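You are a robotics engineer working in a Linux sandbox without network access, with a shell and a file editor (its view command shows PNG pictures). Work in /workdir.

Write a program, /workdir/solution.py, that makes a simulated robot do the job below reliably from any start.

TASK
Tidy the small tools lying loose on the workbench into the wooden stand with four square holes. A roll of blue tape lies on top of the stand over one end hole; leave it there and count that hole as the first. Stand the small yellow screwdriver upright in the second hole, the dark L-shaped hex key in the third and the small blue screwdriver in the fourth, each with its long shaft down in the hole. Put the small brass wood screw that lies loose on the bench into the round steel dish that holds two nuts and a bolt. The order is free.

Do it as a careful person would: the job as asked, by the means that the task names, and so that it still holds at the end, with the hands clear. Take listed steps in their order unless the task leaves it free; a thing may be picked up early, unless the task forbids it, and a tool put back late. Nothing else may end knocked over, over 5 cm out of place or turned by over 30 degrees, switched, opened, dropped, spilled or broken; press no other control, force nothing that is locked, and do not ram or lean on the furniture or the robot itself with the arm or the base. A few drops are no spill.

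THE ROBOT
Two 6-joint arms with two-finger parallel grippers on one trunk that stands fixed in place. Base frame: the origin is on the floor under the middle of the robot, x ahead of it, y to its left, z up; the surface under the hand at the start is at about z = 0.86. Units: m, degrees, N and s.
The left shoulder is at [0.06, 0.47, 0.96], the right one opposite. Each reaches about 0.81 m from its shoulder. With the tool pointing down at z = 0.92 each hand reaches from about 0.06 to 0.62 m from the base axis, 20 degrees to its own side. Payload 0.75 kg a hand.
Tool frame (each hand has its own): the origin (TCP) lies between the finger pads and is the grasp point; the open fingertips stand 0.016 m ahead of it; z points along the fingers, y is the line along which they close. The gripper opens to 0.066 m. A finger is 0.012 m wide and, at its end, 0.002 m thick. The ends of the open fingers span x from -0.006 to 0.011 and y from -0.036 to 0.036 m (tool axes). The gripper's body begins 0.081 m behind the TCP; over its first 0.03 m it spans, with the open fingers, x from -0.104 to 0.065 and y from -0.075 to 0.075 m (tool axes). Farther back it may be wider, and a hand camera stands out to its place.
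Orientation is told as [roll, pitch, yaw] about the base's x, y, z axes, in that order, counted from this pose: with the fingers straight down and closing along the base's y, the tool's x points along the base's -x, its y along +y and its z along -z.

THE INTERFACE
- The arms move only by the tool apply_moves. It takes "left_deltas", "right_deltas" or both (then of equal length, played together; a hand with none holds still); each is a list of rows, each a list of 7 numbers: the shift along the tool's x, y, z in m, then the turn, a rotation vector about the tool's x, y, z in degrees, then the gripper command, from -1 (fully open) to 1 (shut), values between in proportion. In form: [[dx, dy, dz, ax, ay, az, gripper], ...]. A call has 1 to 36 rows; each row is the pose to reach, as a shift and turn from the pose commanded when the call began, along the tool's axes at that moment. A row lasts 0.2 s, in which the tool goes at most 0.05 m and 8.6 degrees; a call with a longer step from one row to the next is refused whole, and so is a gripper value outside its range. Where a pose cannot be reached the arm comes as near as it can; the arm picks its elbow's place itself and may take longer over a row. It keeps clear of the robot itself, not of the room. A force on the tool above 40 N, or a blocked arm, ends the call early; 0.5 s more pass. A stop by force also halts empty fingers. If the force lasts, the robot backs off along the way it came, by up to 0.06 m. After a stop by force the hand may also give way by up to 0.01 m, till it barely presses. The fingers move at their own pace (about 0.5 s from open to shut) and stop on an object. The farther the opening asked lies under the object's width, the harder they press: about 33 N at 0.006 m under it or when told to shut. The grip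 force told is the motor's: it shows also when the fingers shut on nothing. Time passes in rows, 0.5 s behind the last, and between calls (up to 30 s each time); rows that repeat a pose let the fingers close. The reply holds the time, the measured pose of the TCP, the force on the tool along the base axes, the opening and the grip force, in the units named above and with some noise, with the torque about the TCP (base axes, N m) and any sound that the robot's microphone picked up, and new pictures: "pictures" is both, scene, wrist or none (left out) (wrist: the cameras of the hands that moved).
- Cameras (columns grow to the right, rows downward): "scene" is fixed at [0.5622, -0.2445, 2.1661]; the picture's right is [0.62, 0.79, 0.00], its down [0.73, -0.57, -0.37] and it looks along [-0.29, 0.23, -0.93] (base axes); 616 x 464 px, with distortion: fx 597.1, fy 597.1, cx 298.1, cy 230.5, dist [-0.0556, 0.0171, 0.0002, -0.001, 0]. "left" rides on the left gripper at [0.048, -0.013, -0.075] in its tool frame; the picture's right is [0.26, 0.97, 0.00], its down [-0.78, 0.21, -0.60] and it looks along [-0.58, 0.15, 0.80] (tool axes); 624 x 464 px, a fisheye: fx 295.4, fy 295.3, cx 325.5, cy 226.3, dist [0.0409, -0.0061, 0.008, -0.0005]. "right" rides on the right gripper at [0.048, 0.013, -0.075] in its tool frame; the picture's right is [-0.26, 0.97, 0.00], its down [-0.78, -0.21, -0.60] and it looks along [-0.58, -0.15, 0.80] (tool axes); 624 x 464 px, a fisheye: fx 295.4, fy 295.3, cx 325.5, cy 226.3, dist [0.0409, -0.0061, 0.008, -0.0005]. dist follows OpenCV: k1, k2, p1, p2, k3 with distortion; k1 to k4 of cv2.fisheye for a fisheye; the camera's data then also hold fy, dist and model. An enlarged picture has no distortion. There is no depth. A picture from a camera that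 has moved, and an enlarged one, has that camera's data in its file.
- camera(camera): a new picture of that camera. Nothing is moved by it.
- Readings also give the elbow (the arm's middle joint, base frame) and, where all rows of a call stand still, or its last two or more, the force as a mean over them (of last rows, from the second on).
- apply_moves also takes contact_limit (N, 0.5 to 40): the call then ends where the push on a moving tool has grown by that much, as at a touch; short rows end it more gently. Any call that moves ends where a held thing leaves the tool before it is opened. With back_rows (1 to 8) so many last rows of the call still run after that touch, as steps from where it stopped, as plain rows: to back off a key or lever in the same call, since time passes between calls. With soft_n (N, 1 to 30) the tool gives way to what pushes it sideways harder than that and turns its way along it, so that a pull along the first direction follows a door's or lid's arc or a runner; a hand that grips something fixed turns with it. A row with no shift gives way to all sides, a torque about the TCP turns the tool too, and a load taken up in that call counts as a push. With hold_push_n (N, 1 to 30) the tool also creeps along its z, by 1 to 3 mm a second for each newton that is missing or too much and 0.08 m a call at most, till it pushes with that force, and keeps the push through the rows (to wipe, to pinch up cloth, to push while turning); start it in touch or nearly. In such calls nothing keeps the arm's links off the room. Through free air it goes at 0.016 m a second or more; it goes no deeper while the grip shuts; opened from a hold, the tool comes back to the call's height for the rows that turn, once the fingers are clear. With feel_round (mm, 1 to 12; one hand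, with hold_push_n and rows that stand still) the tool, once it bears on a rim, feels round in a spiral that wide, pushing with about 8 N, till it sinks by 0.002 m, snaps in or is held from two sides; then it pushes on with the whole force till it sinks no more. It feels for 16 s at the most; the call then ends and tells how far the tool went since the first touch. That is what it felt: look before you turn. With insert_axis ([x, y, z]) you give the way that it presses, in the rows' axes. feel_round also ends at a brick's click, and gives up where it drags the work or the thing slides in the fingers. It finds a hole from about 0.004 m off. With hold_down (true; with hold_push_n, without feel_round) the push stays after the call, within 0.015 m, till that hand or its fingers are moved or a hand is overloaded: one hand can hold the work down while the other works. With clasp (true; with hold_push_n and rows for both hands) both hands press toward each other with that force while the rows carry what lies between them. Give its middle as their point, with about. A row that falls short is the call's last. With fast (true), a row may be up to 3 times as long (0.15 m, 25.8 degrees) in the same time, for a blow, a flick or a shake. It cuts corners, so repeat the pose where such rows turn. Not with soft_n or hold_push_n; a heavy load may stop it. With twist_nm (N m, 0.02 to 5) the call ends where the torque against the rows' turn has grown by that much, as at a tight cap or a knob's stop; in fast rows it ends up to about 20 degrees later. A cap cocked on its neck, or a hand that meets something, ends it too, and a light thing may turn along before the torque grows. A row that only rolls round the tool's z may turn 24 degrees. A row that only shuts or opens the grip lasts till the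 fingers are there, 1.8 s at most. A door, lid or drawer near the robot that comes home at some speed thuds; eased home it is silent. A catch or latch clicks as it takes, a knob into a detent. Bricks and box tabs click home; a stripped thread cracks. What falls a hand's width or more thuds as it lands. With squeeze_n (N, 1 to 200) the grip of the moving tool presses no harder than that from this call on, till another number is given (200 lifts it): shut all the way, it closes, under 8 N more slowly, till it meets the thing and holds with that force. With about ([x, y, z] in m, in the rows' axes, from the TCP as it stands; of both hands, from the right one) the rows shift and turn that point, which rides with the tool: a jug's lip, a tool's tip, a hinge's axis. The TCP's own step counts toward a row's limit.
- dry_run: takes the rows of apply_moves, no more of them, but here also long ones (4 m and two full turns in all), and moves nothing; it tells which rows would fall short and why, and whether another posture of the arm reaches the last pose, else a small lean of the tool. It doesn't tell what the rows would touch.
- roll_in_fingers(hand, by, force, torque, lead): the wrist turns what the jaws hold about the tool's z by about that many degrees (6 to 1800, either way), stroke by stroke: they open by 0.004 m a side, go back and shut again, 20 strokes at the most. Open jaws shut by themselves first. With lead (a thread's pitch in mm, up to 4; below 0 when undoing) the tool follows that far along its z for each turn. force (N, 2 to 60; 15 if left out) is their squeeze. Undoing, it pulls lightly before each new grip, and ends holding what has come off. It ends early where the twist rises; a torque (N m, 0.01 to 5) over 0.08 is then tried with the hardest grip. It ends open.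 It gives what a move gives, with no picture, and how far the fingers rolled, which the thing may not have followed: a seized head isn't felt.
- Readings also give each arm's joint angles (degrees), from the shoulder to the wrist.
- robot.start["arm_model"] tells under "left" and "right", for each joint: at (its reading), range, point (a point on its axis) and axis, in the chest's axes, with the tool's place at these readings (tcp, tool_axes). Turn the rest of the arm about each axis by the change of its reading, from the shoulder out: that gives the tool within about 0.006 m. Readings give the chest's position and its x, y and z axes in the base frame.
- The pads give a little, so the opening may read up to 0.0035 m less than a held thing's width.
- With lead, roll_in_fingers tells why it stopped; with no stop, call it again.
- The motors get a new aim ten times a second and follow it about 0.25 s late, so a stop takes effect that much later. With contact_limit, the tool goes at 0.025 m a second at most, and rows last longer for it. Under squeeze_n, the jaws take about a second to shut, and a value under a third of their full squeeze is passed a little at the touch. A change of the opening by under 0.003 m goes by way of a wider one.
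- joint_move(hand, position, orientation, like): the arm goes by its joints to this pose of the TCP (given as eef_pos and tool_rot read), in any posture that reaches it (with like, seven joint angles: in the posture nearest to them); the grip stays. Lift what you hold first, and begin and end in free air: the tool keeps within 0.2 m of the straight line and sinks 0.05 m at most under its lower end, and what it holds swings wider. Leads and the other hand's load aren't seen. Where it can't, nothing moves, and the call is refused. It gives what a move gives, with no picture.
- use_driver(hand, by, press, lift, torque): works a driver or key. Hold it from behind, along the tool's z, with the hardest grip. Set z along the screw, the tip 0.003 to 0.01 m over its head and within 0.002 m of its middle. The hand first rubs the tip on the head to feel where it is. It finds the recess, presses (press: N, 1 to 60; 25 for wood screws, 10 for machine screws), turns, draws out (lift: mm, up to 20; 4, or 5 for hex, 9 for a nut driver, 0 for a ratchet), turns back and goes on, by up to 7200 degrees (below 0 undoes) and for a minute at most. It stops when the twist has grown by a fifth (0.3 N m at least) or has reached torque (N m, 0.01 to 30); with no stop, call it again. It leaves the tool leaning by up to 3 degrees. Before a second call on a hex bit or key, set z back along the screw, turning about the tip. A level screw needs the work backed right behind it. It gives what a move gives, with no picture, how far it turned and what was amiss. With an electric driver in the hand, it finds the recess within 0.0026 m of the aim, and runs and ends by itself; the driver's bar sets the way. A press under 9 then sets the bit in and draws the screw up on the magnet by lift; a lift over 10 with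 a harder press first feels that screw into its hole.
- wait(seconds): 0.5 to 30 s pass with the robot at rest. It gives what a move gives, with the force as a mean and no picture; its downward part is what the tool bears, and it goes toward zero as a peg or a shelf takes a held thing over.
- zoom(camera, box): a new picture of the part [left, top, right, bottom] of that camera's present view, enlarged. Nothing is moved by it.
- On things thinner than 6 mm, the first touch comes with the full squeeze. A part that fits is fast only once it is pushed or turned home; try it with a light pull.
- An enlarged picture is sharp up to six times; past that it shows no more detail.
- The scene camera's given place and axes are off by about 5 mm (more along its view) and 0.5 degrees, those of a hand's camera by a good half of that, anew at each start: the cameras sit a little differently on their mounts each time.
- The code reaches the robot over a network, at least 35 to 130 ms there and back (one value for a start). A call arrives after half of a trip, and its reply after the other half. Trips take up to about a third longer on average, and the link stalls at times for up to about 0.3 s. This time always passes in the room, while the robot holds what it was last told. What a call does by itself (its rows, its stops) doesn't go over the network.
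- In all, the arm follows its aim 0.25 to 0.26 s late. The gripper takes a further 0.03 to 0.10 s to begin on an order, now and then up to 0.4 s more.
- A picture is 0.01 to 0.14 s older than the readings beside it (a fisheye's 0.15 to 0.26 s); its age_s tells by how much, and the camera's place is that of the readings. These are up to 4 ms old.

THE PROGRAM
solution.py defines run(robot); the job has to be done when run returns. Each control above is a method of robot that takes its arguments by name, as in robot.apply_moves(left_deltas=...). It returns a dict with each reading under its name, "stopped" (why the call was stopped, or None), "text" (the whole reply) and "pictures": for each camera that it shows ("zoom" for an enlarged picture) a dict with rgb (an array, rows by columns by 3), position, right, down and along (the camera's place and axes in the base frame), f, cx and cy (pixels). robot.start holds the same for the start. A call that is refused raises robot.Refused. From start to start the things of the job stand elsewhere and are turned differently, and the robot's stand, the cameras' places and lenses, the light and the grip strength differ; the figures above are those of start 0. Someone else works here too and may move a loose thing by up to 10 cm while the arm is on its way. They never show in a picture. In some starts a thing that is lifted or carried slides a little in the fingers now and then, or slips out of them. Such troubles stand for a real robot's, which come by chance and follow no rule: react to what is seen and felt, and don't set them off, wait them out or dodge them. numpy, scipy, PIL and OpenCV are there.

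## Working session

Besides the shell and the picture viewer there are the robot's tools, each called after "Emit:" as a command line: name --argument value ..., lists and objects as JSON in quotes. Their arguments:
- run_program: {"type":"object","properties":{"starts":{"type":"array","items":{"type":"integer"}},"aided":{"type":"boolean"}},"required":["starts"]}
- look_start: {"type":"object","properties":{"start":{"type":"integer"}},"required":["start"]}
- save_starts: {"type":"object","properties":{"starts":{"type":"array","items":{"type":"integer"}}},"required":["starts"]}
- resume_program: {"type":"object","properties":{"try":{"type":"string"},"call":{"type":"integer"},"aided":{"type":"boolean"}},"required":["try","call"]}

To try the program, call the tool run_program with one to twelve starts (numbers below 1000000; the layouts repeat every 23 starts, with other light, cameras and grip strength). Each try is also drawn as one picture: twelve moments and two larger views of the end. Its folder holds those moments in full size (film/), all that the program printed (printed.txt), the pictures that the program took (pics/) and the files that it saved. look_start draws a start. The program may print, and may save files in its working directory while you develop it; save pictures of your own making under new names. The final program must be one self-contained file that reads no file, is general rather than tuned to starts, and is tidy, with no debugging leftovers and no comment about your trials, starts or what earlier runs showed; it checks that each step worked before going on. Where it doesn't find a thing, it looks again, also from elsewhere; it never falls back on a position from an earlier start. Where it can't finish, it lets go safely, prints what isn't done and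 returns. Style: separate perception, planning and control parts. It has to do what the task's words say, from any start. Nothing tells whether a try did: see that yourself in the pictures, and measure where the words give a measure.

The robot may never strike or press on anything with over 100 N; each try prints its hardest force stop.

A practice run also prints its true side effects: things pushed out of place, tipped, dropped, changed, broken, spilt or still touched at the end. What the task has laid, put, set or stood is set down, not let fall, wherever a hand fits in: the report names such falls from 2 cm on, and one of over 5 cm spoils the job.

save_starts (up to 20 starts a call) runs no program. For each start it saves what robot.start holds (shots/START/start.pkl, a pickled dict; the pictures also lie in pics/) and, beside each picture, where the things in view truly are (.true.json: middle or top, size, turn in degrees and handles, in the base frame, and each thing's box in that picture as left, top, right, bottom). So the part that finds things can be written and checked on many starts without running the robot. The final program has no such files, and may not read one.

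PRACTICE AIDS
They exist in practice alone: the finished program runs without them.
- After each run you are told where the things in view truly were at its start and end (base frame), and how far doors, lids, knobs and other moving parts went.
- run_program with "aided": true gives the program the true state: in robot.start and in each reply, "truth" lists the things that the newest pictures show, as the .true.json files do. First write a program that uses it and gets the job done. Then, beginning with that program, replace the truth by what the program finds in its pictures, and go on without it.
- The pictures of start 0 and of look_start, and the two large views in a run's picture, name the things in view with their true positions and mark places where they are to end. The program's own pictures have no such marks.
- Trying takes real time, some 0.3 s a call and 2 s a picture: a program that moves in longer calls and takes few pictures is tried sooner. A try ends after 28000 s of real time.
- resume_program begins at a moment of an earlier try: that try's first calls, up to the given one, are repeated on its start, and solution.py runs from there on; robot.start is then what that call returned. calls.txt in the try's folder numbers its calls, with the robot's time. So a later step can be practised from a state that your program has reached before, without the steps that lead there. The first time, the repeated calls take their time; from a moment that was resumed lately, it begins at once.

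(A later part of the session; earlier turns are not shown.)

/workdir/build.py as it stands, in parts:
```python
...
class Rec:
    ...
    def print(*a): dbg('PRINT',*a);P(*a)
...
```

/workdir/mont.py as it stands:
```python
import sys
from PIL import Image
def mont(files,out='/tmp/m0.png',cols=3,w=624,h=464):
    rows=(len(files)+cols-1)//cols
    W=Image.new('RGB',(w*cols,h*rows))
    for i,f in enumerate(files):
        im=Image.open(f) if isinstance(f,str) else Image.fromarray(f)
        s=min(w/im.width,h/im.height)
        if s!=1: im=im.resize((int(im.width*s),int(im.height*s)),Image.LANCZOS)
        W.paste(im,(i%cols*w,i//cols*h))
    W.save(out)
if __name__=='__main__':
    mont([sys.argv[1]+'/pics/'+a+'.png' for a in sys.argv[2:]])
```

Emit:
run_program --starts '[137,138,139,140,141,142,143,144,145,146,158,193]'

```text
start 137: the program ran to its end; ended at 512 s after 300 calls; force stops 0; side effects: none; picture: runs/024_start137/film.png
truly, at the start (base frame, m): blue screwdriver middle [0.415, -0.31, 0.868], turned -118.0 degrees; fourth hole of the tool stand top [0.45, -0.076, 0.872], turned -90.0 degrees; stout hex key middle [0.334, -0.079, 0.863], turned -102.0 degrees; third hole of the tool stand top [0.45, -0.009, 0.872], turned -90.0 degrees; yellow screwdriver middle [0.446, 0.264, 0.87], turned 126.0 degrees; second hole of the tool stand top [0.45, 0.058, 0.872], turned -90.0 degrees; brass wood screw middle [0.37, 0.261, 0.863], turned -100.0 degrees; steel parts dish middle [0.356, 0.452, 0.881], turned 33.0 degrees; insulating tape middle [0.45, 0.125, 0.959], turned -90.0 degrees; tool stand middle [0.45, 0.03, 0.905], turned -90.0 degrees; nail middle [0.555, -0.13, 0.946], slid to 0.0 (shut 0.0, open 0.029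); left screw middle [0.555, 0.095, 0.917], turned to -1080.0 degrees (shut -1080.0, open 0.0); right screw middle [0.555, 0.015, 0.909], turned to 0.0 degrees (shut -1080.0, open 0.0); nut middle [0.356, 0.43, 0.878], turned 38.0 degrees; beech block with a brass plate middle [0.555, 0.055, 0.883], turned -90.0 degrees; nut middle [0.378, 0.447, 0.878], turned 43.0 degrees
truly, at the end (base frame, m): blue screwdriver middle [0.445, -0.072, 0.949], turned 1.0 degrees; fourth hole of the tool stand top [0.451, -0.071, 0.872], turned -90.0 degrees; stout hex key middle [0.456, -0.002, 0.919], turned -58.0 degrees; third hole of the tool stand top [0.451, -0.004, 0.872], turned -90.0 degrees; yellow screwdriver middle [0.447, 0.063, 0.944], turned -2.0 degrees; second hole of the tool stand top [0.451, 0.063, 0.872], turned -90.0 degrees; brass wood screw middle [0.332, 0.436, 0.877], turned 39.0 degrees; steel parts dish middle [0.355, 0.453, 0.881], turned 32.0 degrees; vice jaw middle [0.253, -0.73, 0.93], slid to 0.0 (shut 0.0, open 0.08); vice screw bar middle [0.178, -0.73, 0.906], turned to 0.0 degrees (shut 0.0, open 200.0); big screwdriver middle [0.255, 0.692, 0.896], turned -172.0 degrees; split chisel handle middle [0.215, 0.721, 0.884], turned 6.0 degrees; oak chisel middle [0.288, 0.766, 0.901], turned 21.0 degrees; maroon screwdriver middle [0.276, 0.712, 0.889], turned -172.0 degrees; long chisel middle [0.298, 0.692, 0.887], turned 180.0 degrees; ash tool handle middle [0.163, 0.782, 0.896], turned -78.0 degrees
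truly, parts that move: nail slides from 0 (shut) to 29 (open) mm: 0 at the start, 0 to 0 on the way, 0 at the end; left screw turns from -1080 (shut) to 0 (open) degrees: -1080 at the start, -1080 to -1080 on the way, -1080 at the end; right screw turns from -1080 (shut) to 0 (open) degrees: 0 at the start, 0 to 0 on the way, 0 at the end; left screw thread slides from -8 (shut) to 0 (open) mm: -7.5 at the start, -7.5 to -7.5 on the way, -7.5 at the end; vice jaw slides from 0 (shut) to 80 (open) mm: 0 at the start, 0 to 0 on the way, 0 at the end; vice screw bar turns from 0 (shut) to 200 (open) degrees: 0 at the start, 0 to 0 on the way, 0 at the end
Everything is put away.

start 138: the program ran to its end; ended at 536 s after 305 calls; force stops 0; side effects: none; picture: runs/024_start138/film.png
truly, at the start (base frame, m): blue screwdriver middle [0.313, -0.223, 0.868], turned -17.0 degrees; stout hex key middle [0.263, -0.106, 0.863], turned -9.0 degrees; third hole of the tool stand top [0.4, -0.059, 0.872], turned -90.0 degrees; yellow screwdriver middle [0.23, 0.179, 0.87], turned 112.0 degrees; brass wood screw middle [0.37, 0.209, 0.863], turned -39.0 degrees; steel parts dish middle [0.286, 0.36, 0.881], turned -93.0 degrees; insulating tape middle [0.4, 0.075, 0.959], turned -90.0 degrees; tool stand middle [0.4, -0.02, 0.905], turned -90.0 degrees; nail middle [0.505, -0.18, 0.946], slid to 0.0 (shut 0.0, open 0.029); right screw middle [0.505, -0.035, 0.909], turned to 0.0 degrees (shut -1080.0, open 0.0); left screw middle [0.505, 0.045, 0.917], turned to -1080.0 degrees (shut -1080.0, open 0.0); nut middle [0.269, 0.345, 0.878], turned -83.0 degrees; beech block with a brass plate middle [0.505, 0.005, 0.883], turned -90.0 degrees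; bolt middle [0.308, 0.359, 0.883], turned -93.0 degrees; pine block middle [0.505, -0.235, 0.895], turned -90.0 degrees; nut middle [0.269, 0.373, 0.878], turned -88.0 degrees
truly, at the end (base frame, m): blue screwdriver middle [0.394, -0.121, 0.949], turned -55.0 degrees; stout hex key middle [0.406, -0.047, 0.918], turned -15.0 degrees; third hole of the tool stand top [0.4, -0.059, 0.872], turned -90.0 degrees; yellow screwdriver middle [0.396, 0.008, 0.944], turned -6.0 degrees; brass wood screw middle [0.287, 0.389, 0.877], turned -80.0 degrees; steel parts dish middle [0.286, 0.36, 0.881], turned -93.0 degrees; vice jaw middle [0.202, -0.78, 0.93], slid to 0.0 (shut 0.0, open 0.08); oak chisel middle [0.238, 0.716, 0.901], turned 21.0 degrees; big screwdriver middle [0.205, 0.642, 0.896], turned -172.0 degrees; orange pliers middle [0.262, 0.744, 0.899], turned -155.0 degrees; orange pliers handle middle [0.244, 0.744, 0.898], turned to 0.0 degrees (shut 0.0, open 28.0); maroon screwdriver middle [0.226, 0.662, 0.889], turned -172.0 degrees; rusty bolster middle [0.262, 0.776, 0.906], turned 179.0 degrees; tool tub middle [0.234, 0.75, 0.902], turned -90.0 degrees; long chisel middle [0.248, 0.642, 0.887], turned 180.0 degrees; wide chisel middle [0.235, 0.696, 0.882], turned 178.0 degrees
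truly, parts that move: nail slides from 0 (shut) to 29 (open) mm: 0 at the start, 0 to 0 on the way, 0 at the end; right screw turns from -1080 (shut) to 0 (open) degrees: 0 at the start, 0 to 0 on the way, 0 at the end; left screw turns from -1080 (shut) to 0 (open) degrees: -1080 at the start, -1080 to -1080 on the way, -1080 at the end; left screw thread slides from -8 (shut) to 0 (open) mm: -7.5 at the start, -7.5 to -7.5 on the way, -7.5 at the end; vice jaw slides from 0 (shut) to 80 (open) mm: 0 at the start, 0 to 0 on the way, 0 at the end; orange pliers handle turns from 0 (shut) to 28 (open) degrees: 0 at the start, 0 to 0 on the way, 0 at the end
Everything is put away.

start 139: the program ran to its end; ended at 508 s after 301 calls; force stops 0; side effects: none; picture: runs/024_start139/film.png
truly, at the start (base frame, m): blue screwdriver middle [0.309, -0.34, 0.868], turned 88.0 degrees; fourth hole of the tool stand top [0.5, -0.076, 0.872], turned -90.0 degrees; stout hex key middle [0.395, 0.104, 0.863], turned 16.0 degrees; third hole of the tool stand top [0.5, -0.009, 0.872], turned -90.0 degrees; yellow screwdriver middle [0.354, 0.209, 0.87], turned -50.0 degrees; second hole of the tool stand top [0.5, 0.058, 0.872], turned -90.0 degrees; brass wood screw middle [0.501, 0.276, 0.863], turned 144.0 degrees; steel parts dish middle [0.396, 0.443, 0.881], turned 9.0 degrees; insulating tape middle [0.5, 0.125, 0.959], turned -90.0 degrees; tool stand middle [0.5, 0.03, 0.905], turned -90.0 degrees; nut middle [0.387, 0.423, 0.878], turned 14.0 degrees; nail middle [0.605, -0.13, 0.946], slid to 0.0 (shut 0.0, open 0.029); nut middle [0.414, 0.43, 0.878], turned 19.0 degrees; right screw middle [0.605, 0.015, 0.909], turned to 0.0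 degrees (shut -1080.0, open 0.0); bolt middle [0.393, 0.465, 0.883], turned 9.0 degrees; left screw middle [0.605, 0.095, 0.917], turned to -1080.0 degrees (shut -1080.0, open 0.0)
truly, at the end (base frame, m): blue screwdriver middle [0.494, -0.082, 0.949], turned 62.0 degrees; stout hex key middle [0.506, 0.003, 0.919], turned -15.0 degrees; third hole of the tool stand top [0.5, -0.009, 0.872], turned -90.0 degrees; yellow screwdriver middle [0.496, 0.057, 0.944], turned 9.0 degrees; brass wood screw middle [0.367, 0.431, 0.877], turned -80.0 degrees; steel parts dish middle [0.396, 0.443, 0.881], turned 9.0 degrees; vice jaw middle [0.303, -0.73, 0.93], slid to 0.0 (shut 0.0, open 0.08); vice screw bar middle [0.228, -0.73, 0.906], turned to 0.0 degrees (shut 0.0, open 200.0); big screwdriver middle [0.305, 0.692, 0.896], turned -172.0 degrees; ash tool handle middle [0.213, 0.782, 0.896], turned -78.0 degrees; split chisel handle middle [0.265, 0.721, 0.884], turned 6.0 degrees; oak chisel middle [0.338, 0.766, 0.901], turned 21.0 degrees; stubby screwdriver middle [0.241, 0.818, 0.886], turned 97.0 degrees; maroon screwdriver middle [0.326, 0.712, 0.889], turned -172.0 degrees; long chisel middle [0.348, 0.692, 0.887], turned 180.0 degrees; wide chisel middle [0.335, 0.746, 0.882], turned 178.0 degrees
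truly, parts that move: nail slides from 0 (shut) to 29 (open) mm: 0 at the start, 0 to 0 on the way, 0 at the end; right screw turns from -1080 (shut) to 0 (open) degrees: 0 at the start, 0 to 0 on the way, 0 at the end; left screw turns from -1080 (shut) to 0 (open) degrees: -1080 at the start, -1080 to -1080 on the way, -1080 at the end; left screw thread slides from -8 (shut) to 0 (open) mm: -7.5 at the start, -7.5 to -7.5 on the way, -7.5 at the end; vice jaw slides from 0 (shut) to 80 (open) mm: 0 at the start, 0 to 0 on the way, 0 at the end; vice screw bar turns from 0 (shut) to 200 (open) degrees: 0 at the start, 0 to 0 on the way, 0 at the end
Everything is put away.

start 140: the program ran to its end; ended at 507 s after 299 calls; force stops 0; side effects: none; picture: runs/024_start140/film.png
truly, at the start (base frame, m): blue screwdriver middle [0.349, -0.313, 0.868], turned -126.0 degrees; fourth hole of the tool stand top [0.4, -0.126, 0.872], turned -90.0 degrees; stout hex key middle [0.259, -0.056, 0.863], turned -46.0 degrees; third hole of the tool stand top [0.4, -0.059, 0.872], turned -90.0 degrees; yellow screwdriver middle [0.246, 0.069, 0.87], turned 49.0 degrees; second hole of the tool stand top [0.4, 0.008, 0.872], turned -90.0 degrees; brass wood screw middle [0.319, 0.163, 0.863], turned -4.0 degrees; steel parts dish middle [0.314, 0.388, 0.881], turned 121.0 degrees; insulating tape middle [0.4, 0.075, 0.959], turned -90.0 degrees; nail middle [0.505, -0.18, 0.946], slid to 0.0 (shut 0.0, open 0.029); tool stand middle [0.4, -0.02, 0.905], turned -90.0 degrees; pine block middle [0.505, -0.235, 0.895], turned -90.0 degrees; right screw middle [0.505, -0.035, 0.909], turned to 0.0 degrees (shut -1080.0, open 0.0); left screw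 middle [0.505, 0.045, 0.917], turned to -1080.0 degrees (shut -1080.0, open 0.0); beech block with a brass plate middle [0.505, 0.005, 0.883], turned -90.0 degrees; bolt middle [0.295, 0.377, 0.883], turned 121.0 degrees
truly, at the end (base frame, m): blue screwdriver middle [0.394, -0.12, 0.949], turned -59.0 degrees; fourth hole of the tool stand top [0.4, -0.126, 0.872], turned -90.0 degrees; stout hex key middle [0.404, -0.052, 0.918], turned -18.0 degrees; yellow screwdriver middle [0.396, 0.01, 0.944], turned 2.0 degrees; second hole of the tool stand top [0.4, 0.008, 0.872], turned -90.0 degrees; brass wood screw middle [0.301, 0.411, 0.877], turned -60.0 degrees; steel parts dish middle [0.314, 0.388, 0.881], turned 121.0 degrees; big screwdriver middle [0.205, 0.642, 0.896], turned -172.0 degrees; oak chisel middle [0.238, 0.716, 0.901], turned 21.0 degrees; vice jaw middle [0.203, -0.78, 0.93], slid to 0.0 (shut 0.0, open 0.08); orange pliers middle [0.261, 0.744, 0.899], turned -155.0 degrees; orange pliers handle middle [0.244, 0.744, 0.898], turned to 0.0 degrees (shut 0.0, open 28.0); maroon screwdriver middle [0.226, 0.662, 0.889], turned -172.0 degrees; rusty bolster middle [0.262, 0.776, 0.906], turned 179.0 degrees; long chisel middle [0.248, 0.642, 0.887], turned 180.0 degrees; tool tub middle [0.234, 0.75, 0.902], turned -90.0 degrees
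truly, parts that move: nail slides from 0 (shut) to 29 (open) mm: 0 at the start, 0 to 0 on the way, 0 at the end; right screw turns from -1080 (shut) to 0 (open) degrees: 0 at the start, 0 to 0 on the way, 0 at the end; left screw turns from -1080 (shut) to 0 (open) degrees: -1080 at the start, -1080 to -1080 on the way, -1080 at the end; vice jaw slides from 0 (shut) to 80 (open) mm: 0 at the start, 0 to 0 on the way, 0 at the end; orange pliers handle turns from 0 (shut) to 28 (open) degrees: 0 at the start, 0 to 0 on the way, 0 at the end; left screw thread slides from -8 (shut) to 0 (open) mm: -7.5 at the start, -7.5 to -7.5 on the way, -7.5 at the end; vice screw bar turns from 0 (shut) to 200 (open) degrees: 0 at the start, 0 to 0 on the way, 0 at the end
Everything is put away.

start 141: the program ran to its end; ended at 459 s after 264 calls; force stops 0; side effects: none; picture: runs/024_start141/film.png
truly, at the start (base frame, m): blue screwdriver middle [0.369, -0.352, 0.868], turned -110.0 degrees; fourth hole of the tool stand top [0.45, -0.076, 0.872], turned -90.0 degrees; stout hex key middle [0.336, -0.163, 0.863], turned -88.0 degrees; third hole of the tool stand top [0.45, -0.009, 0.872], turned -90.0 degrees; yellow screwdriver middle [0.263, 0.331, 0.87], turned 89.0 degrees; second hole of the tool stand top [0.45, 0.058, 0.872], turned -90.0 degrees; brass wood screw middle [0.364, 0.134, 0.863], turned 24.0 degrees; steel parts dish middle [0.395, 0.404, 0.881], turned -79.0 degrees; insulating tape middle [0.45, 0.125, 0.959], turned -90.0 degrees; tool stand middle [0.45, 0.03, 0.905], turned -90.0 degrees; nut middle [0.382, 0.385, 0.878], turned -69.0 degrees; nail middle [0.555, -0.13, 0.946], slid to 0.0 (shut 0.0, open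 0.029); left screw middle [0.555, 0.095, 0.917], turned to -1080.0 degrees (shut -1080.0, open 0.0); nut middle [0.375, 0.412, 0.878], turned -74.0 degrees; bolt middle [0.417, 0.408, 0.883], turned -79.0 degrees; pine block middle [0.555, -0.185, 0.895], turned -90.0 degrees
truly, at the end (base frame, m): blue screwdriver middle [0.444, -0.07, 0.949], turned -62.0 degrees; fourth hole of the tool stand top [0.45, -0.076, 0.872], turned -90.0 degrees; stout hex key middle [0.457, 0.005, 0.918], turned -9.0 degrees; third hole of the tool stand top [0.45, -0.009, 0.872], turned -90.0 degrees; yellow screwdriver middle [0.446, 0.057, 0.944], turned 3.0 degrees; second hole of the tool stand top [0.45, 0.058, 0.872], turned -90.0 degrees; brass wood screw middle [0.39, 0.435, 0.877], turned 40.0 degrees; steel parts dish middle [0.396, 0.404, 0.881], turned -79.0 degrees; vice jaw middle [0.253, -0.73, 0.93], slid to 0.0 (shut 0.0, open 0.08); vice screw bar middle [0.178, -0.73, 0.906], turned to 0.0 degrees (shut 0.0, open 200.0); big screwdriver middle [0.255, 0.692, 0.896], turned -172.0 degrees; split chisel handle middle [0.215, 0.721, 0.884], turned 6.0 degrees; oak chisel middle [0.288, 0.766, 0.901], turned 21.0 degrees; maroon screwdriver middle [0.276, 0.712, 0.889], turned -172.0 degrees; ash tool handle middle [0.163, 0.782, 0.896], turned -78.0 degrees; long chisel middle [0.298, 0.692, 0.887], turned 180.0 degrees
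truly, parts that move: nail slides from 0 (shut) to 29 (open) mm: 0 at the start, 0 to 0 on the way, 0 at the end; left screw turns from -1080 (shut) to 0 (open) degrees: -1080 at the start, -1080 to -1080 on the way, -1080 at the end; right screw turns from -1080 (shut) to 0 (open) degrees: 0 at the start, 0 to 0 on the way, 0 at the end; vice jaw slides from 0 (shut) to 80 (open) mm: 0 at the start, 0 to 0 on the way, 0 at the end; vice screw bar turns from 0 (shut) to 200 (open) degrees: 0 at the start, 0 to 0 on the way, 0 at the end; left screw thread slides from -8 (shut) to 0 (open) mm: -7.5 at the start, -7.5 to -7.5 on the way, -7.5 at the end
Mishap: the hex key is not where it was seen.
Everything is put away.

start 142: the program ran to its end; ended at 517 s after 310 calls; force stops 0; side effects: none; picture: runs/024_start142/film.png
truly, at the start (base frame, m): blue screwdriver middle [0.51, -0.28, 0.868], turned 79.0 degrees; fourth hole of the tool stand top [0.5, -0.126, 0.872], turned -90.0 degrees; stout hex key middle [0.407, -0.109, 0.863], turned -77.0 degrees; third hole of the tool stand top [0.5, -0.059, 0.872], turned -90.0 degrees; yellow screwdriver middle [0.33, 0.219, 0.87], turned 111.0 degrees; second hole of the tool stand top [0.5, 0.008, 0.872], turned -90.0 degrees; brass wood screw middle [0.417, 0.156, 0.863], turned 86.0 degrees; steel parts dish middle [0.416, 0.473, 0.881], turned -98.0 degrees; insulating tape middle [0.5, 0.075, 0.959], turned -90.0 degrees; tool stand middle [0.5, -0.02, 0.905], turned -90.0 degrees; nut middle [0.398, 0.459, 0.878], turned -88.0 degrees; left screw middle [0.605, 0.045, 0.917], turned to -1080.0 degrees (shut -1080.0, open 0.0); oilstone middle [0.602, 0.28, 0.876], turned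 -90.0 degrees; nail middle [0.605, -0.18, 0.946], slid to 0.0 (shut 0.0, open 0.029); bolt middle [0.438, 0.47, 0.883], turned -98.0 degrees; nut middle [0.4, 0.487, 0.878], turned -93.0 degrees
truly, at the end (base frame, m): blue screwdriver middle [0.494, -0.127, 0.949], turned 4.0 degrees; fourth hole of the tool stand top [0.5, -0.126, 0.872], turned -90.0 degrees; stout hex key middle [0.507, -0.047, 0.918], turned 22.0 degrees; third hole of the tool stand top [0.5, -0.059, 0.872], turned -90.0 degrees; yellow screwdriver middle [0.496, 0.005, 0.944], turned -7.0 degrees; brass wood screw middle [0.417, 0.502, 0.877], turned -80.0 degrees; steel parts dish middle [0.416, 0.473, 0.881], turned -98.0 degrees; vice jaw middle [0.302, -0.78, 0.93], slid to 0.0 (shut 0.0, open 0.08); ash tool handle middle [0.213, 0.732, 0.896], turned -78.0 degrees; vice screw bar middle [0.228, -0.78, 0.906], turned to 0.0 degrees (shut 0.0, open 200.0); split chisel handle middle [0.265, 0.671, 0.884], turned 6.0 degrees; stubby screwdriver middle [0.241, 0.768, 0.886], turned 97.0 degrees; big screwdriver middle [0.305, 0.642, 0.896], turned -172.0 degrees; oak chisel middle [0.338, 0.716, 0.901], turned 21.0 degrees; wide chisel middle [0.335, 0.696, 0.882], turned 178.0 degrees; maroon screwdriver middle [0.326, 0.662, 0.889], turned -172.0 degrees
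truly, parts that move: left screw turns from -1080 (shut) to 0 (open) degrees: -1080 at the start, -1080 to -1080 on the way, -1080 at the end; nail slides from 0 (shut) to 29 (open) mm: 0 at the start, 0 to 0 on the way, 0 at the end; right screw turns from -1080 (shut) to 0 (open) degrees: 0 at the start, 0 to 0 on the way, 0 at the end; vice jaw slides from 0 (shut) to 80 (open) mm: 0 at the start, 0 to 0 on the way, 0 at the end; vice screw bar turns from 0 (shut) to 200 (open) degrees: 0 at the start, 0 to 0 on the way, 0 at the end; left screw thread slides from -8 (shut) to 0 (open) mm: -7.5 at the start, -7.5 to -7.5 on the way, -7.5 at the end; orange pliers handle turns from 0 (shut) to 28 (open) degrees: 0 at the start, 0 to 0 on the way, 0 at the end
Everything is put away.

start 143: the program ran to its end; ended at 545 s after 308 calls; force stops 0; side effects: none; picture: runs/024_start143/film.png
truly, at the start (base frame, m): blue screwdriver middle [0.352, -0.412, 0.868], turned -33.0 degrees; fourth hole of the tool stand top [0.4, -0.126, 0.872], turned -90.0 degrees; stout hex key middle [0.258, -0.051, 0.863], turned 93.0 degrees; third hole of the tool stand top [0.4, -0.059, 0.872], turned -90.0 degrees; yellow screwdriver middle [0.263, 0.135, 0.87], turned 127.0 degrees; second hole of the tool stand top [0.4, 0.008, 0.872], turned -90.0 degrees; brass wood screw middle [0.418, 0.188, 0.863], turned -144.0 degrees; steel parts dish middle [0.33, 0.433, 0.881], turned 5.0 degrees; insulating tape middle [0.4, 0.075, 0.959], turned -90.0 degrees; tool stand middle [0.4, -0.02, 0.905], turned -90.0 degrees; nail middle [0.505, -0.18, 0.946], slid to 0.0 (shut 0.0, open 0.029); left screw middle [0.505, 0.045, 0.917], turned to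 -1080.0 degrees (shut -1080.0, open 0.0); right screw middle [0.505, -0.035, 0.909], turned to 0.0 degrees (shut -1080.0, open 0.0); pine block middle [0.505, -0.235, 0.895], turned -90.0 degrees; beech block with a brass plate middle [0.505, 0.005, 0.883], turned -90.0 degrees; oilstone middle [0.502, 0.28, 0.876], turned -90.0 degrees
truly, at the end (base frame, m): blue screwdriver middle [0.394, -0.127, 0.949], turned 9.0 degrees; fourth hole of the tool stand top [0.4, -0.126, 0.872], turned -90.0 degrees; stout hex key middle [0.405, -0.045, 0.918], turned 12.0 degrees; third hole of the tool stand top [0.4, -0.059, 0.872], turned -90.0 degrees; yellow screwdriver middle [0.396, 0.008, 0.944], turned 27.0 degrees; brass wood screw middle [0.298, 0.427, 0.877], turned 120.0 degrees; steel parts dish middle [0.33, 0.433, 0.881], turned 5.0 degrees; vice jaw middle [0.203, -0.78, 0.93], slid to 0.0 (shut 0.0, open 0.08); big screwdriver middle [0.205, 0.642, 0.896], turned -172.0 degrees; oak chisel middle [0.238, 0.716, 0.901], turned 21.0 degrees; orange pliers middle [0.261, 0.744, 0.899], turned -155.0 degrees; maroon screwdriver middle [0.226, 0.662, 0.889], turned -172.0 degrees; orange pliers handle middle [0.244, 0.744, 0.898], turned to 0.0 degrees (shut 0.0, open 28.0); rusty bolster middle [0.262, 0.776, 0.906], turned 179.0 degrees; long chisel middle [0.248, 0.642, 0.887], turned 180.0 degrees; tool tub middle [0.234, 0.75, 0.902], turned -90.0 degrees
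truly, parts that move: nail slides from 0 (shut) to 29 (open) mm: 0 at the start, 0 to 0 on the way, 0 at the end; left screw turns from -1080 (shut) to 0 (open) degrees: -1080 at the start, -1080 to -1080 on the way, -1080 at the end; right screw turns from -1080 (shut) to 0 (open) degrees: 0 at the start, 0 to 0 on the way, 0 at the end; vice jaw slides from 0 (shut) to 80 (open) mm: 0 at the start, 0 to 0 on the way, 0 at the end; orange pliers handle turns from 0 (shut) to 28 (open) degrees: 0 at the start, 0 to 0 on the way, 0 at the end; left screw thread slides from -8 (shut) to 0 (open) mm: -7.5 at the start, -7.5 to -7.5 on the way, -7.5 at the end; vice screw bar turns from 0 (shut) to 200 (open) degrees: 0 at the start, 0 to 0 on the way, 0 at the end
Everything is put away.

start 144: the program ran to its end; ended at 420 s after 253 calls; force stops 0; side effects: none; picture: runs/024_start144/film.png
truly, at the start (base frame, m): blue screwdriver middle [0.309, -0.316, 0.868], turned 0.0 degrees; fourth hole of the tool stand top [0.45, -0.076, 0.872], turned -90.0 degrees; stout hex key middle [0.32, 0.028, 0.863], turned -84.0 degrees; third hole of the tool stand top [0.45, -0.009, 0.872], turned -90.0 degrees; yellow screwdriver middle [0.341, 0.204, 0.87], turned -124.0 degrees; second hole of the tool stand top [0.45, 0.058, 0.872], turned -90.0 degrees; brass wood screw middle [0.462, 0.242, 0.863], turned -43.0 degrees; steel parts dish middle [0.371, 0.493, 0.881], turned -148.0 degrees; insulating tape middle [0.45, 0.125, 0.959], turned -90.0 degrees; tool stand middle [0.45, 0.03, 0.905], turned -90.0 degrees; nail middle [0.555, -0.13, 0.946], slid to 0.0 (shut 0.0, open 0.029); left screw middle [0.555, 0.095, 0.917], turned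 to -1080.0 degrees (shut -1080.0, open 0.0); right screw middle [0.555, 0.015, 0.909], turned to 0.0 degrees (shut -1080.0, open 0.0); beech block with a brass plate middle [0.555, 0.055, 0.883], turned -90.0 degrees; pine block middle [0.555, -0.185, 0.895], turned -90.0 degrees; oilstone middle [0.552, 0.33, 0.876], turned -90.0 degrees
truly, at the end (base frame, m): blue screwdriver middle [0.444, -0.077, 0.949], turned -4.0 degrees; fourth hole of the tool stand top [0.45, -0.076, 0.872], turned -90.0 degrees; stout hex key middle [0.458, 0.003, 0.919], turned -21.0 degrees; third hole of the tool stand top [0.45, -0.009, 0.872], turned -90.0 degrees; yellow screwdriver middle [0.446, 0.057, 0.944], turned -1.0 degrees; second hole of the tool stand top [0.45, 0.058, 0.872], turned -90.0 degrees; brass wood screw middle [0.4, 0.505, 0.877], turned -40.0 degrees; steel parts dish middle [0.371, 0.493, 0.881], turned -148.0 degrees; vice jaw middle [0.253, -0.73, 0.93], slid to 0.0 (shut 0.0, open 0.08); vice screw bar middle [0.178, -0.73, 0.906], turned to 0.0 degrees (shut 0.0, open 200.0); big screwdriver middle [0.255, 0.692, 0.896], turned -172.0 degrees; oak chisel middle [0.288, 0.766, 0.901], turned 21.0 degrees; split chisel handle middle [0.215, 0.721, 0.884], turned 6.0 degrees; maroon screwdriver middle [0.276, 0.712, 0.889], turned -172.0 degrees; long chisel middle [0.298, 0.692, 0.887], turned 180.0 degrees; ash tool handle middle [0.163, 0.782, 0.896], turned -78.0 degrees
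truly, parts that move: nail slides from 0 (shut) to 29 (open) mm: 0 at the start, 0 to 0 on the way, 0 at the end; left screw turns from -1080 (shut) to 0 (open) degrees: -1080 at the start, -1080 to -1080 on the way, -1080 at the end; right screw turns from -1080 (shut) to 0 (open) degrees: 0 at the start, 0 to 0 on the way, 0 at the end; left screw thread slides from -8 (shut) to 0 (open) mm: -7.5 at the start, -7.5 to -7.5 on the way, -7.5 at the end; vice jaw slides from 0 (shut) to 80 (open) mm: 0 at the start, 0 to 0 on the way, 0 at the end; vice screw bar turns from 0 (shut) to 200 (open) degrees: 0 at the start, 0 to 0 on the way, 0 at the end
Everything is put away.

start 145: the program ran to its end; ended at 562 s after 326 calls; force stops 0; side effects: none; picture: runs/024_start145/film.png
truly, at the start (base frame, m): blue screwdriver middle [0.394, -0.242, 0.868], turned -16.0 degrees; fourth hole of the tool stand top [0.5, -0.026, 0.872], turned -90.0 degrees; stout hex key middle [0.384, 0.041, 0.863], turned 42.0 degrees; third hole of the tool stand top [0.5, 0.041, 0.872], turned -90.0 degrees; yellow screwdriver middle [0.388, 0.297, 0.87], turned -165.0 degrees; second hole of the tool stand top [0.5, 0.108, 0.872], turned -90.0 degrees; brass wood screw middle [0.494, 0.293, 0.863], turned -139.0 degrees; steel parts dish middle [0.411, 0.443, 0.881], turned 108.0 degrees; insulating tape middle [0.5, 0.175, 0.959], turned -90.0 degrees; bolt middle [0.39, 0.436, 0.883], turned 108.0 degrees; nut middle [0.432, 0.437, 0.878], turned 113.0 degrees; nut middle [0.421, 0.463, 0.878], turned 118.0 degrees; vice jaw middle [0.303, -0.68, 0.93], slid to 0.0 (shut 0.0, open 0.08); tool stand middle [0.5, 0.08, 0.905], turned -90.0 degrees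; vice screw bar middle [0.228, -0.68, 0.906], turned to 0.0 degrees (shut 0.0, open 200.0); oilstone middle [0.602, 0.38, 0.876], turned -90.0 degrees
truly, at the end (base frame, m): blue screwdriver middle [0.494, -0.025, 0.949], turned -6.0 degrees; stout hex key middle [0.508, 0.042, 0.917], turned -56.0 degrees; third hole of the tool stand top [0.5, 0.041, 0.872], turned -90.0 degrees; yellow screwdriver middle [0.496, 0.107, 0.944], turned 13.0 degrees; brass wood screw middle [0.402, 0.473, 0.877], turned 59.0 degrees; steel parts dish middle [0.411, 0.443, 0.881], turned 108.0 degrees; vice jaw middle [0.303, -0.68, 0.93], slid to 0.0 (shut 0.0, open 0.08); vice screw bar middle [0.228, -0.68, 0.906], turned to 0.0 degrees (shut 0.0, open 200.0); big screwdriver middle [0.305, 0.742, 0.896], turned -172.0 degrees; split chisel handle middle [0.265, 0.771, 0.884], turned 6.0 degrees; long chisel middle [0.348, 0.742, 0.887], turned 180.0 degrees; maroon screwdriver middle [0.326, 0.762, 0.889], turned -172.0 degrees; ash tool handle middle [0.213, 0.832, 0.896], turned -78.0 degrees; oak chisel middle [0.338, 0.816, 0.901], turned 21.0 degrees; wide chisel middle [0.335, 0.796, 0.882], turned 178.0 degrees; stubby screwdriver middle [0.241, 0.868, 0.886], turned 97.0 degrees
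truly, parts that move: vice jaw slides from 0 (shut) to 80 (open) mm: 0 at the start, 0 to 0 on the way, 0 at the end; vice screw bar turns from 0 (shut) to 200 (open) degrees: 0 at the start, 0 to 0 on the way, 0 at the end; right screw turns from -1080 (shut) to 0 (open) degrees: 0 at the start, 0 to 0 on the way, 0 at the end; nail slides from 0 (shut) to 29 (open) mm: 0 at the start, 0 to 0 on the way, 0 at the end; left screw turns from -1080 (shut) to 0 (open) degrees: -1080 at the start, -1080 to -1080 on the way, -1080 at the end; left screw thread slides from -8 (shut) to 0 (open) mm: -7.5 at the start, -7.5 to -7.5 on the way, -7.5 at the end
Mishap: the hex key is not where it was seen.
Everything is put away.

start 146: the program ran to its end; ended at 525 s after 313 calls; force stops 0; side effects: none; picture: runs/024_start146/film.png
truly, at the start (base frame, m): blue screwdriver middle [0.27, -0.24, 0.868], turned 91.0 degrees; fourth hole of the tool stand top [0.4, -0.076, 0.872], turned -90.0 degrees; stout hex key middle [0.286, 0.024, 0.863], turned -8.0 degrees; third hole of the tool stand top [0.4, -0.009, 0.872], turned -90.0 degrees; yellow screwdriver middle [0.25, 0.139, 0.87], turned 55.0 degrees; second hole of the tool stand top [0.4, 0.058, 0.872], turned -90.0 degrees; brass wood screw middle [0.371, 0.264, 0.863], turned -42.0 degrees; steel parts dish middle [0.317, 0.403, 0.881], turned -129.0 degrees; insulating tape middle [0.4, 0.125, 0.959], turned -90.0 degrees; tool stand middle [0.4, 0.03, 0.905], turned -90.0 degrees; nail middle [0.505, -0.13, 0.946], slid to 0.0 (shut 0.0, open 0.029); left screw middle [0.505, 0.095, 0.917], turned to -1080.0 degrees (shut -1080.0, open 0.0); right screw middle [0.505, 0.015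, 0.909], turned to 0.0 degrees (shut -1080.0, open 0.0); pine block middle [0.505, -0.185, 0.895], turned -90.0 degrees; beech block with a brass plate middle [0.505, 0.055, 0.883], turned -90.0 degrees; bolt middle [0.334, 0.389, 0.883], turned -129.0 degrees
truly, at the end (base frame, m): blue screwdriver middle [0.394, -0.076, 0.949], turned 13.0 degrees; fourth hole of the tool stand top [0.4, -0.076, 0.872], turned -90.0 degrees; stout hex key middle [0.407, 0.005, 0.918], turned 1.0 degrees; third hole of the tool stand top [0.4, -0.009, 0.872], turned -90.0 degrees; yellow screwdriver middle [0.396, 0.059, 0.944], turned 24.0 degrees; brass wood screw middle [0.334, 0.427, 0.877], turned -120.0 degrees; steel parts dish middle [0.317, 0.403, 0.881], turned -129.0 degrees; vice jaw middle [0.203, -0.73, 0.93], slid to 0.0 (shut 0.0, open 0.08); big screwdriver middle [0.205, 0.692, 0.896], turned -172.0 degrees; maroon screwdriver middle [0.226, 0.712, 0.889], turned -172.0 degrees; oak chisel middle [0.238, 0.766, 0.901], turned 21.0 degrees; vice screw bar middle [0.128, -0.73, 0.906], turned to 0.0 degrees (shut 0.0, open 200.0); long chisel middle [0.248, 0.692, 0.887], turned 180.0 degrees; split chisel handle middle [0.165, 0.721, 0.884], turned 6.0 degrees; wide chisel middle [0.235, 0.746, 0.882], turned 178.0 degrees; clear screwdriver middle [0.318, 0.722, 0.893], turned 172.0 degrees
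truly, parts that move: nail slides from 0 (shut) to 29 (open) mm: 0 at the start, 0 to 0 on the way, 0 at the end; left screw turns from -1080 (shut) to 0 (open) degrees: -1080 at the start, -1080 to -1080 on the way, -1080 at the end; right screw turns from -1080 (shut) to 0 (open) degrees: 0 at the start, 0 to 0 on the way, 0 at the end; left screw thread slides from -8 (shut) to 0 (open) mm: -7.5 at the start, -7.5 to -7.5 on the way, -7.5 at the end; vice jaw slides from 0 (shut) to 80 (open) mm: 0 at the start, 0 to 0 on the way, 0 at the end; vice screw bar turns from 0 (shut) to 200 (open) degrees: 0 at the start, 0 to 0 on the way, 0 at the end
Mishap: the hex key is not where it was seen.
Everything is put away.

start 158: the program ran to its end; ended at 526 s after 311 calls; force stops 0; side effects: none; picture: runs/024_start158/film.png
truly, at the start (base frame, m): blue screwdriver middle [0.342, -0.241, 0.868], turned 47.0 degrees; fourth hole of the tool stand top [0.4, -0.076, 0.872], turned -90.0 degrees; stout hex key middle [0.269, -0.085, 0.863], turned 4.0 degrees; third hole of the tool stand top [0.4, -0.009, 0.872], turned -90.0 degrees; yellow screwdriver middle [0.233, 0.164, 0.87], turned 74.0 degrees; second hole of the tool stand top [0.4, 0.058, 0.872], turned -90.0 degrees; brass wood screw middle [0.335, 0.3, 0.863], turned -104.0 degrees; steel parts dish middle [0.291, 0.435, 0.881], turned 70.0 degrees; insulating tape middle [0.4, 0.125, 0.959], turned -90.0 degrees; tool stand middle [0.4, 0.03, 0.905], turned -90.0 degrees; nail middle [0.505, -0.13, 0.946], slid to 0.0 (shut 0.0, open 0.029); left screw middle [0.505, 0.095, 0.917], turned to -1080.0 degrees (shut -1080.0, open 0.0); right screw middle [0.505, 0.015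, 0.909], turned to 0.0 degrees (shut -1080.0, open 0.0); beech block with a brass plate middle [0.505, 0.055, 0.883], turned -90.0 degrees; pine block middle [0.505, -0.185, 0.895], turned -90.0 degrees; nut middle [0.304, 0.418, 0.878], turned 75.0 degrees
truly, at the end (base frame, m): blue screwdriver middle [0.394, -0.079, 0.949], turned -13.0 degrees; fourth hole of the tool stand top [0.4, -0.076, 0.872], turned -90.0 degrees; stout hex key middle [0.407, -0.007, 0.919], turned -66.0 degrees; yellow screwdriver middle [0.396, 0.06, 0.944], turned 0.0 degrees; second hole of the tool stand top [0.4, 0.058, 0.872], turned -90.0 degrees; brass wood screw middle [0.284, 0.405, 0.877], turned 80.0 degrees; steel parts dish middle [0.291, 0.435, 0.881], turned 70.0 degrees; vice jaw middle [0.202, -0.73, 0.93], slid to 0.0 (shut 0.0, open 0.08); big screwdriver middle [0.205, 0.692, 0.896], turned -172.0 degrees; oak chisel middle [0.238, 0.766, 0.901], turned 21.0 degrees; maroon screwdriver middle [0.226, 0.712, 0.889], turned -172.0 degrees; long chisel middle [0.248, 0.692, 0.887], turned 180.0 degrees; vice screw bar middle [0.128, -0.73, 0.906], turned to 0.0 degrees (shut 0.0, open 200.0); orange pliers middle [0.262, 0.794, 0.899], turned -155.0 degrees; orange pliers handle middle [0.244, 0.794, 0.898], turned to 0.0 degrees (shut 0.0, open 28.0); split chisel handle middle [0.165, 0.721, 0.884], turned 6.0 degrees
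truly, parts that move: nail slides from 0 (shut) to 29 (open) mm: 0 at the start, 0 to 0 on the way, 0 at the end; left screw turns from -1080 (shut) to 0 (open) degrees: -1080 at the start, -1080 to -1080 on the way, -1080 at the end; right screw turns from -1080 (shut) to 0 (open) degrees: 0 at the start, 0 to 0 on the way, 0 at the end; left screw thread slides from -8 (shut) to 0 (open) mm: -7.5 at the start, -7.5 to -7.5 on the way, -7.5 at the end; vice jaw slides from 0 (shut) to 80 (open) mm: 0 at the start, 0 to 0 on the way, 0 at the end; vice screw bar turns from 0 (shut) to 200 (open) degrees: 0 at the start, 0 to 0 on the way, 0 at the end; orange pliers handle turns from 0 (shut) to 28 (open) degrees: 0 at the start, 0 to 0 on the way, 0 at the end
Everything is put away.

start 193: the program ran to its end; ended at 498 s after 297 calls; force stops 0; side effects: none; picture: runs/024_start193/film.png
truly, at the start (base frame, m): blue screwdriver middle [0.399, -0.31, 0.868], turned 7.0 degrees; fourth hole of the tool stand top [0.45, -0.076, 0.872], turned -90.0 degrees; stout hex key middle [0.354, 0.027, 0.863], turned 116.0 degrees; third hole of the tool stand top [0.45, -0.009, 0.872], turned -90.0 degrees; yellow screwdriver middle [0.307, 0.224, 0.87], turned -126.0 degrees; second hole of the tool stand top [0.45, 0.058, 0.872], turned -90.0 degrees; brass wood screw middle [0.553, 0.191, 0.863], turned -177.0 degrees; steel parts dish middle [0.332, 0.441, 0.881], turned -50.0 degrees; insulating tape middle [0.45, 0.125, 0.959], turned -90.0 degrees; tool stand middle [0.45, 0.03, 0.905], turned -90.0 degrees; nut middle [0.33, 0.418, 0.878], turned -40.0 degrees; left screw middle [0.555, 0.095, 0.917], turned to -1080.0 degrees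 (shut -1080.0, open 0.0); nut middle [0.311, 0.439, 0.878], turned -45.0 degrees; right screw middle [0.555, 0.015, 0.909], turned to 0.0 degrees (shut -1080.0, open 0.0); pine block middle [0.555, -0.185, 0.895], turned -90.0 degrees; bolt middle [0.349, 0.455, 0.883], turned -50.0 degrees
truly, at the end (base frame, m): blue screwdriver middle [0.439, -0.07, 0.949], turned -7.0 degrees; fourth hole of the tool stand top [0.444, -0.07, 0.872], turned -91.0 degrees; stout hex key middle [0.453, 0.007, 0.919], turned -1.0 degrees; third hole of the tool stand top [0.446, -0.003, 0.872], turned -91.0 degrees; yellow screwdriver middle [0.443, 0.061, 0.944], turned -10.0 degrees; second hole of the tool stand top [0.447, 0.064, 0.872], turned -91.0 degrees; brass wood screw middle [0.311, 0.467, 0.877], turned 60.0 degrees; steel parts dish middle [0.336, 0.439, 0.881], turned -50.0 degrees; vice jaw middle [0.252, -0.73, 0.93], slid to 0.0 (shut 0.0, open 0.08); vice screw bar middle [0.178, -0.73, 0.906], turned to 0.0 degrees (shut 0.0, open 200.0); big screwdriver middle [0.255, 0.692, 0.896], turned -172.0 degrees; split chisel handle middle [0.215, 0.721, 0.884], turned 6.0 degrees; oak chisel middle [0.288, 0.766, 0.901], turned 21.0 degrees; ash tool handle middle [0.163, 0.782, 0.896], turned -78.0 degrees; long chisel middle [0.298, 0.692, 0.887], turned 180.0 degrees; wide chisel middle [0.285, 0.746, 0.882], turned 178.0 degrees
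truly, parts that move: left screw turns from -1080 (shut) to 0 (open) degrees: -1080 at the start, -1080 to -1080 on the way, -1080 at the end; right screw turns from -1080 (shut) to 0 (open) degrees: 0 at the start, 0 to 0 on the way, 0 at the end; nail slides from 0 (shut) to 29 (open) mm: 0 at the start, 0 to 0 on the way, 0 at the end; vice jaw slides from 0 (shut) to 80 (open) mm: 0 at the start, 0 to 0 on the way, 0 at the end; vice screw bar turns from 0 (shut) to 200 (open) degrees: 0 at the start, 0 to 0 on the way, 0 at the end; orange pliers handle turns from 0 (shut) to 28 (open) degrees: 0 at the start, 0 to 0 on the way, 0 at the end; left screw thread slides from -8 (shut) to 0 (open) mm: -7.5 at the start, -7.5 to -7.5 on the way, -7.5 at the end
Mishap: the hex key is not where it was seen.
Mishap: a move was stopped: stopped in row 10 (left hand): the held thing left the tool; the commanded pose is now the measured one.
Everything is put away.
```

```bash
cd /workdir && cat dev/fin.py | head -40; ls runs/024_start193 runs/024_start193/film; ls runs/024_start193/pics | wc -l; head -5 runs/024_start193/calls.txt | cut -c1-300
```

```text
import sys,glob;sys.path[:0]=['/workdir']
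from mont import mont
from PIL import Image,ImageDraw
import numpy as np
ims=[]
for a in sys.argv[1:]:
    for run in sorted(glob.glob('/workdir/runs/'+a)):
        f=sorted(glob.glob(run+'/pics/*_zoom.png'),key=lambda p:int(p.split('/')[-1].split('_')[0]))[-4:]
        for p in (f[0],f[3]):
            im=Image.open(p).convert('RGB');im.thumbnail((300,300));ImageDraw.Draw(im).text((3,3),run[14:],fill=(255,0,0));ims.append(np.array(im))
mont(ims,cols=min(len(ims),4),w=300,h=300)
runs/024_start193:
calls.txt
film
film.png
pics
printed.txt
solution.py

runs/024_start193/film:
00_0s.png
01_20s.png
02_72s.png
03_101s.png
04_121s.png
05_160s.png
06_192s.png
07_246s.png
08_292s.png
09_343s.png
10_430s.png
11_498s.png
262
1 0.1 s camera
2 0.1 s camera
3 2.5 s apply_moves
4 2.6 s camera
5 2.6 s camera
```

View /workdir/runs/024_start193/film.png

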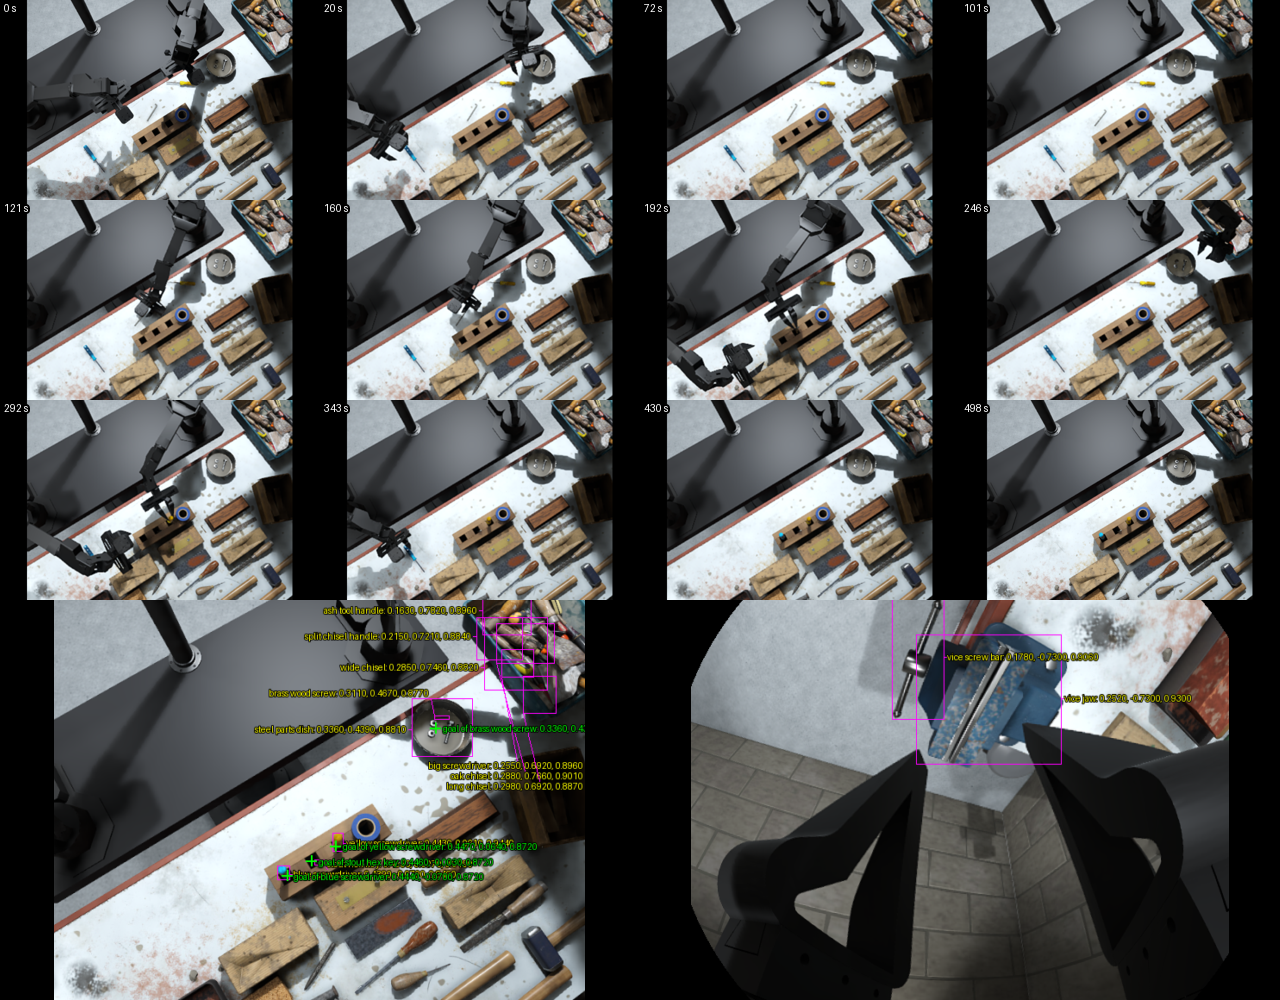

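```bash
cd /workdir && cat > dev/tape.py <<'EOF'
import sys,glob,numpy as np,cv2
from PIL import Image
for run in sys.argv[1:]:
    print(run)
    times={int(l.split()[0]):l.split()[1] for l in open(f'runs/{run}/calls.txt') if l[0].isdigit()}
    fs=sorted(glob.glob(f'runs/{run}/film/*.png'))+sorted(glob.glob(f'runs/{run}/pics/*_scene.png'),key=lambda p:int(p.split('/')[-1].split('_')[0]))
    for f in fs:
        im=np.array(Image.open(f).convert('RGB')).astype(float)
        b=np.clip(im[...,2]-np.maximum(im[...,0],im[...,1])-25,0,None)
        n,lab,st,c=cv2.connectedComponentsWithStats((b>0).astype(np.uint8))
        if n<2: continue
        k=1+np.argmax(st[1:,4])
        print(' ',f.split('/')[-1],st[k],np.round(c[k],1))
EOF
python dev/tape.py 024_start193 024_start137
```

```text
024_start193
  00_0s.png [350 216  29  28 332] [363.9 229.6]
  01_20s.png [350 215  29  30 391] [363.8 229.8]
  02_72s.png [350 215  29  30 391] [363.9 229.8]
  03_101s.png [350 215  29  30 391] [363.9 229.8]
  04_121s.png [350 215  29  30 392] [363.8 229.8]
  05_160s.png [350 215  29  30 390] [363.9 229.8]
  06_192s.png [350 215  29  30 389] [364.  229.8]
  07_246s.png [351 214  30  28 387] [365.5 227.7]
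  08_292s.png [351 214  30  28 382] [365.7 227.8]
  09_343s.png [351 214  30  28 384] [365.5 227.7]
  10_430s.png [351 214  30  28 386] [365.5 227.8]
  11_498s.png [352 213  29  29 377] [365.5 227.6]
  000_scene.png [344 251  32  31 318] [359.1 266.4]
024_start137
  00_0s.png [160 301  38   8 244] [178.2 304. ]
  01_29s.png [335 207  31  30 435] [349.9 222. ]
  02_74s.png [335 207  31  30 434] [349.9 222. ]
  03_96s.png [335 207  31  30 434] [349.9 222. ]
  04_116s.png [335 207  31  30 437] [349.8 221.9]
  05_152s.png [337 206  31  31 435] [351.9 221.4]
  06_184s.png [337 206  31  31 433] [351.8 221.4]
  07_235s.png [337 206  31  31 435] [351.9 221.4]
  08_282s.png [337 206  31  31 436] [351.8 221.4]
  09_362s.png [337 206  31  31 435] [351.8 221.4]
  10_424s.png [337 212  31  25 294] [351.  226.7]
  11_512s.png [337 206  31  31 437] [351.8 221.4]
  000_scene.png [124 349  43   9 303] [143.7 352.9]
```

```bash
cd /workdir && python dev/fin.py '024*' && python -c "
from PIL import Image; print(Image.open('/tmp/m0.png').size)"; ls /tmp/m*.png
```

```text
(1200, 1800)
/tmp/m0.png
/tmp/m1.png
/tmp/mc1.png
/tmp/mc2.png
```

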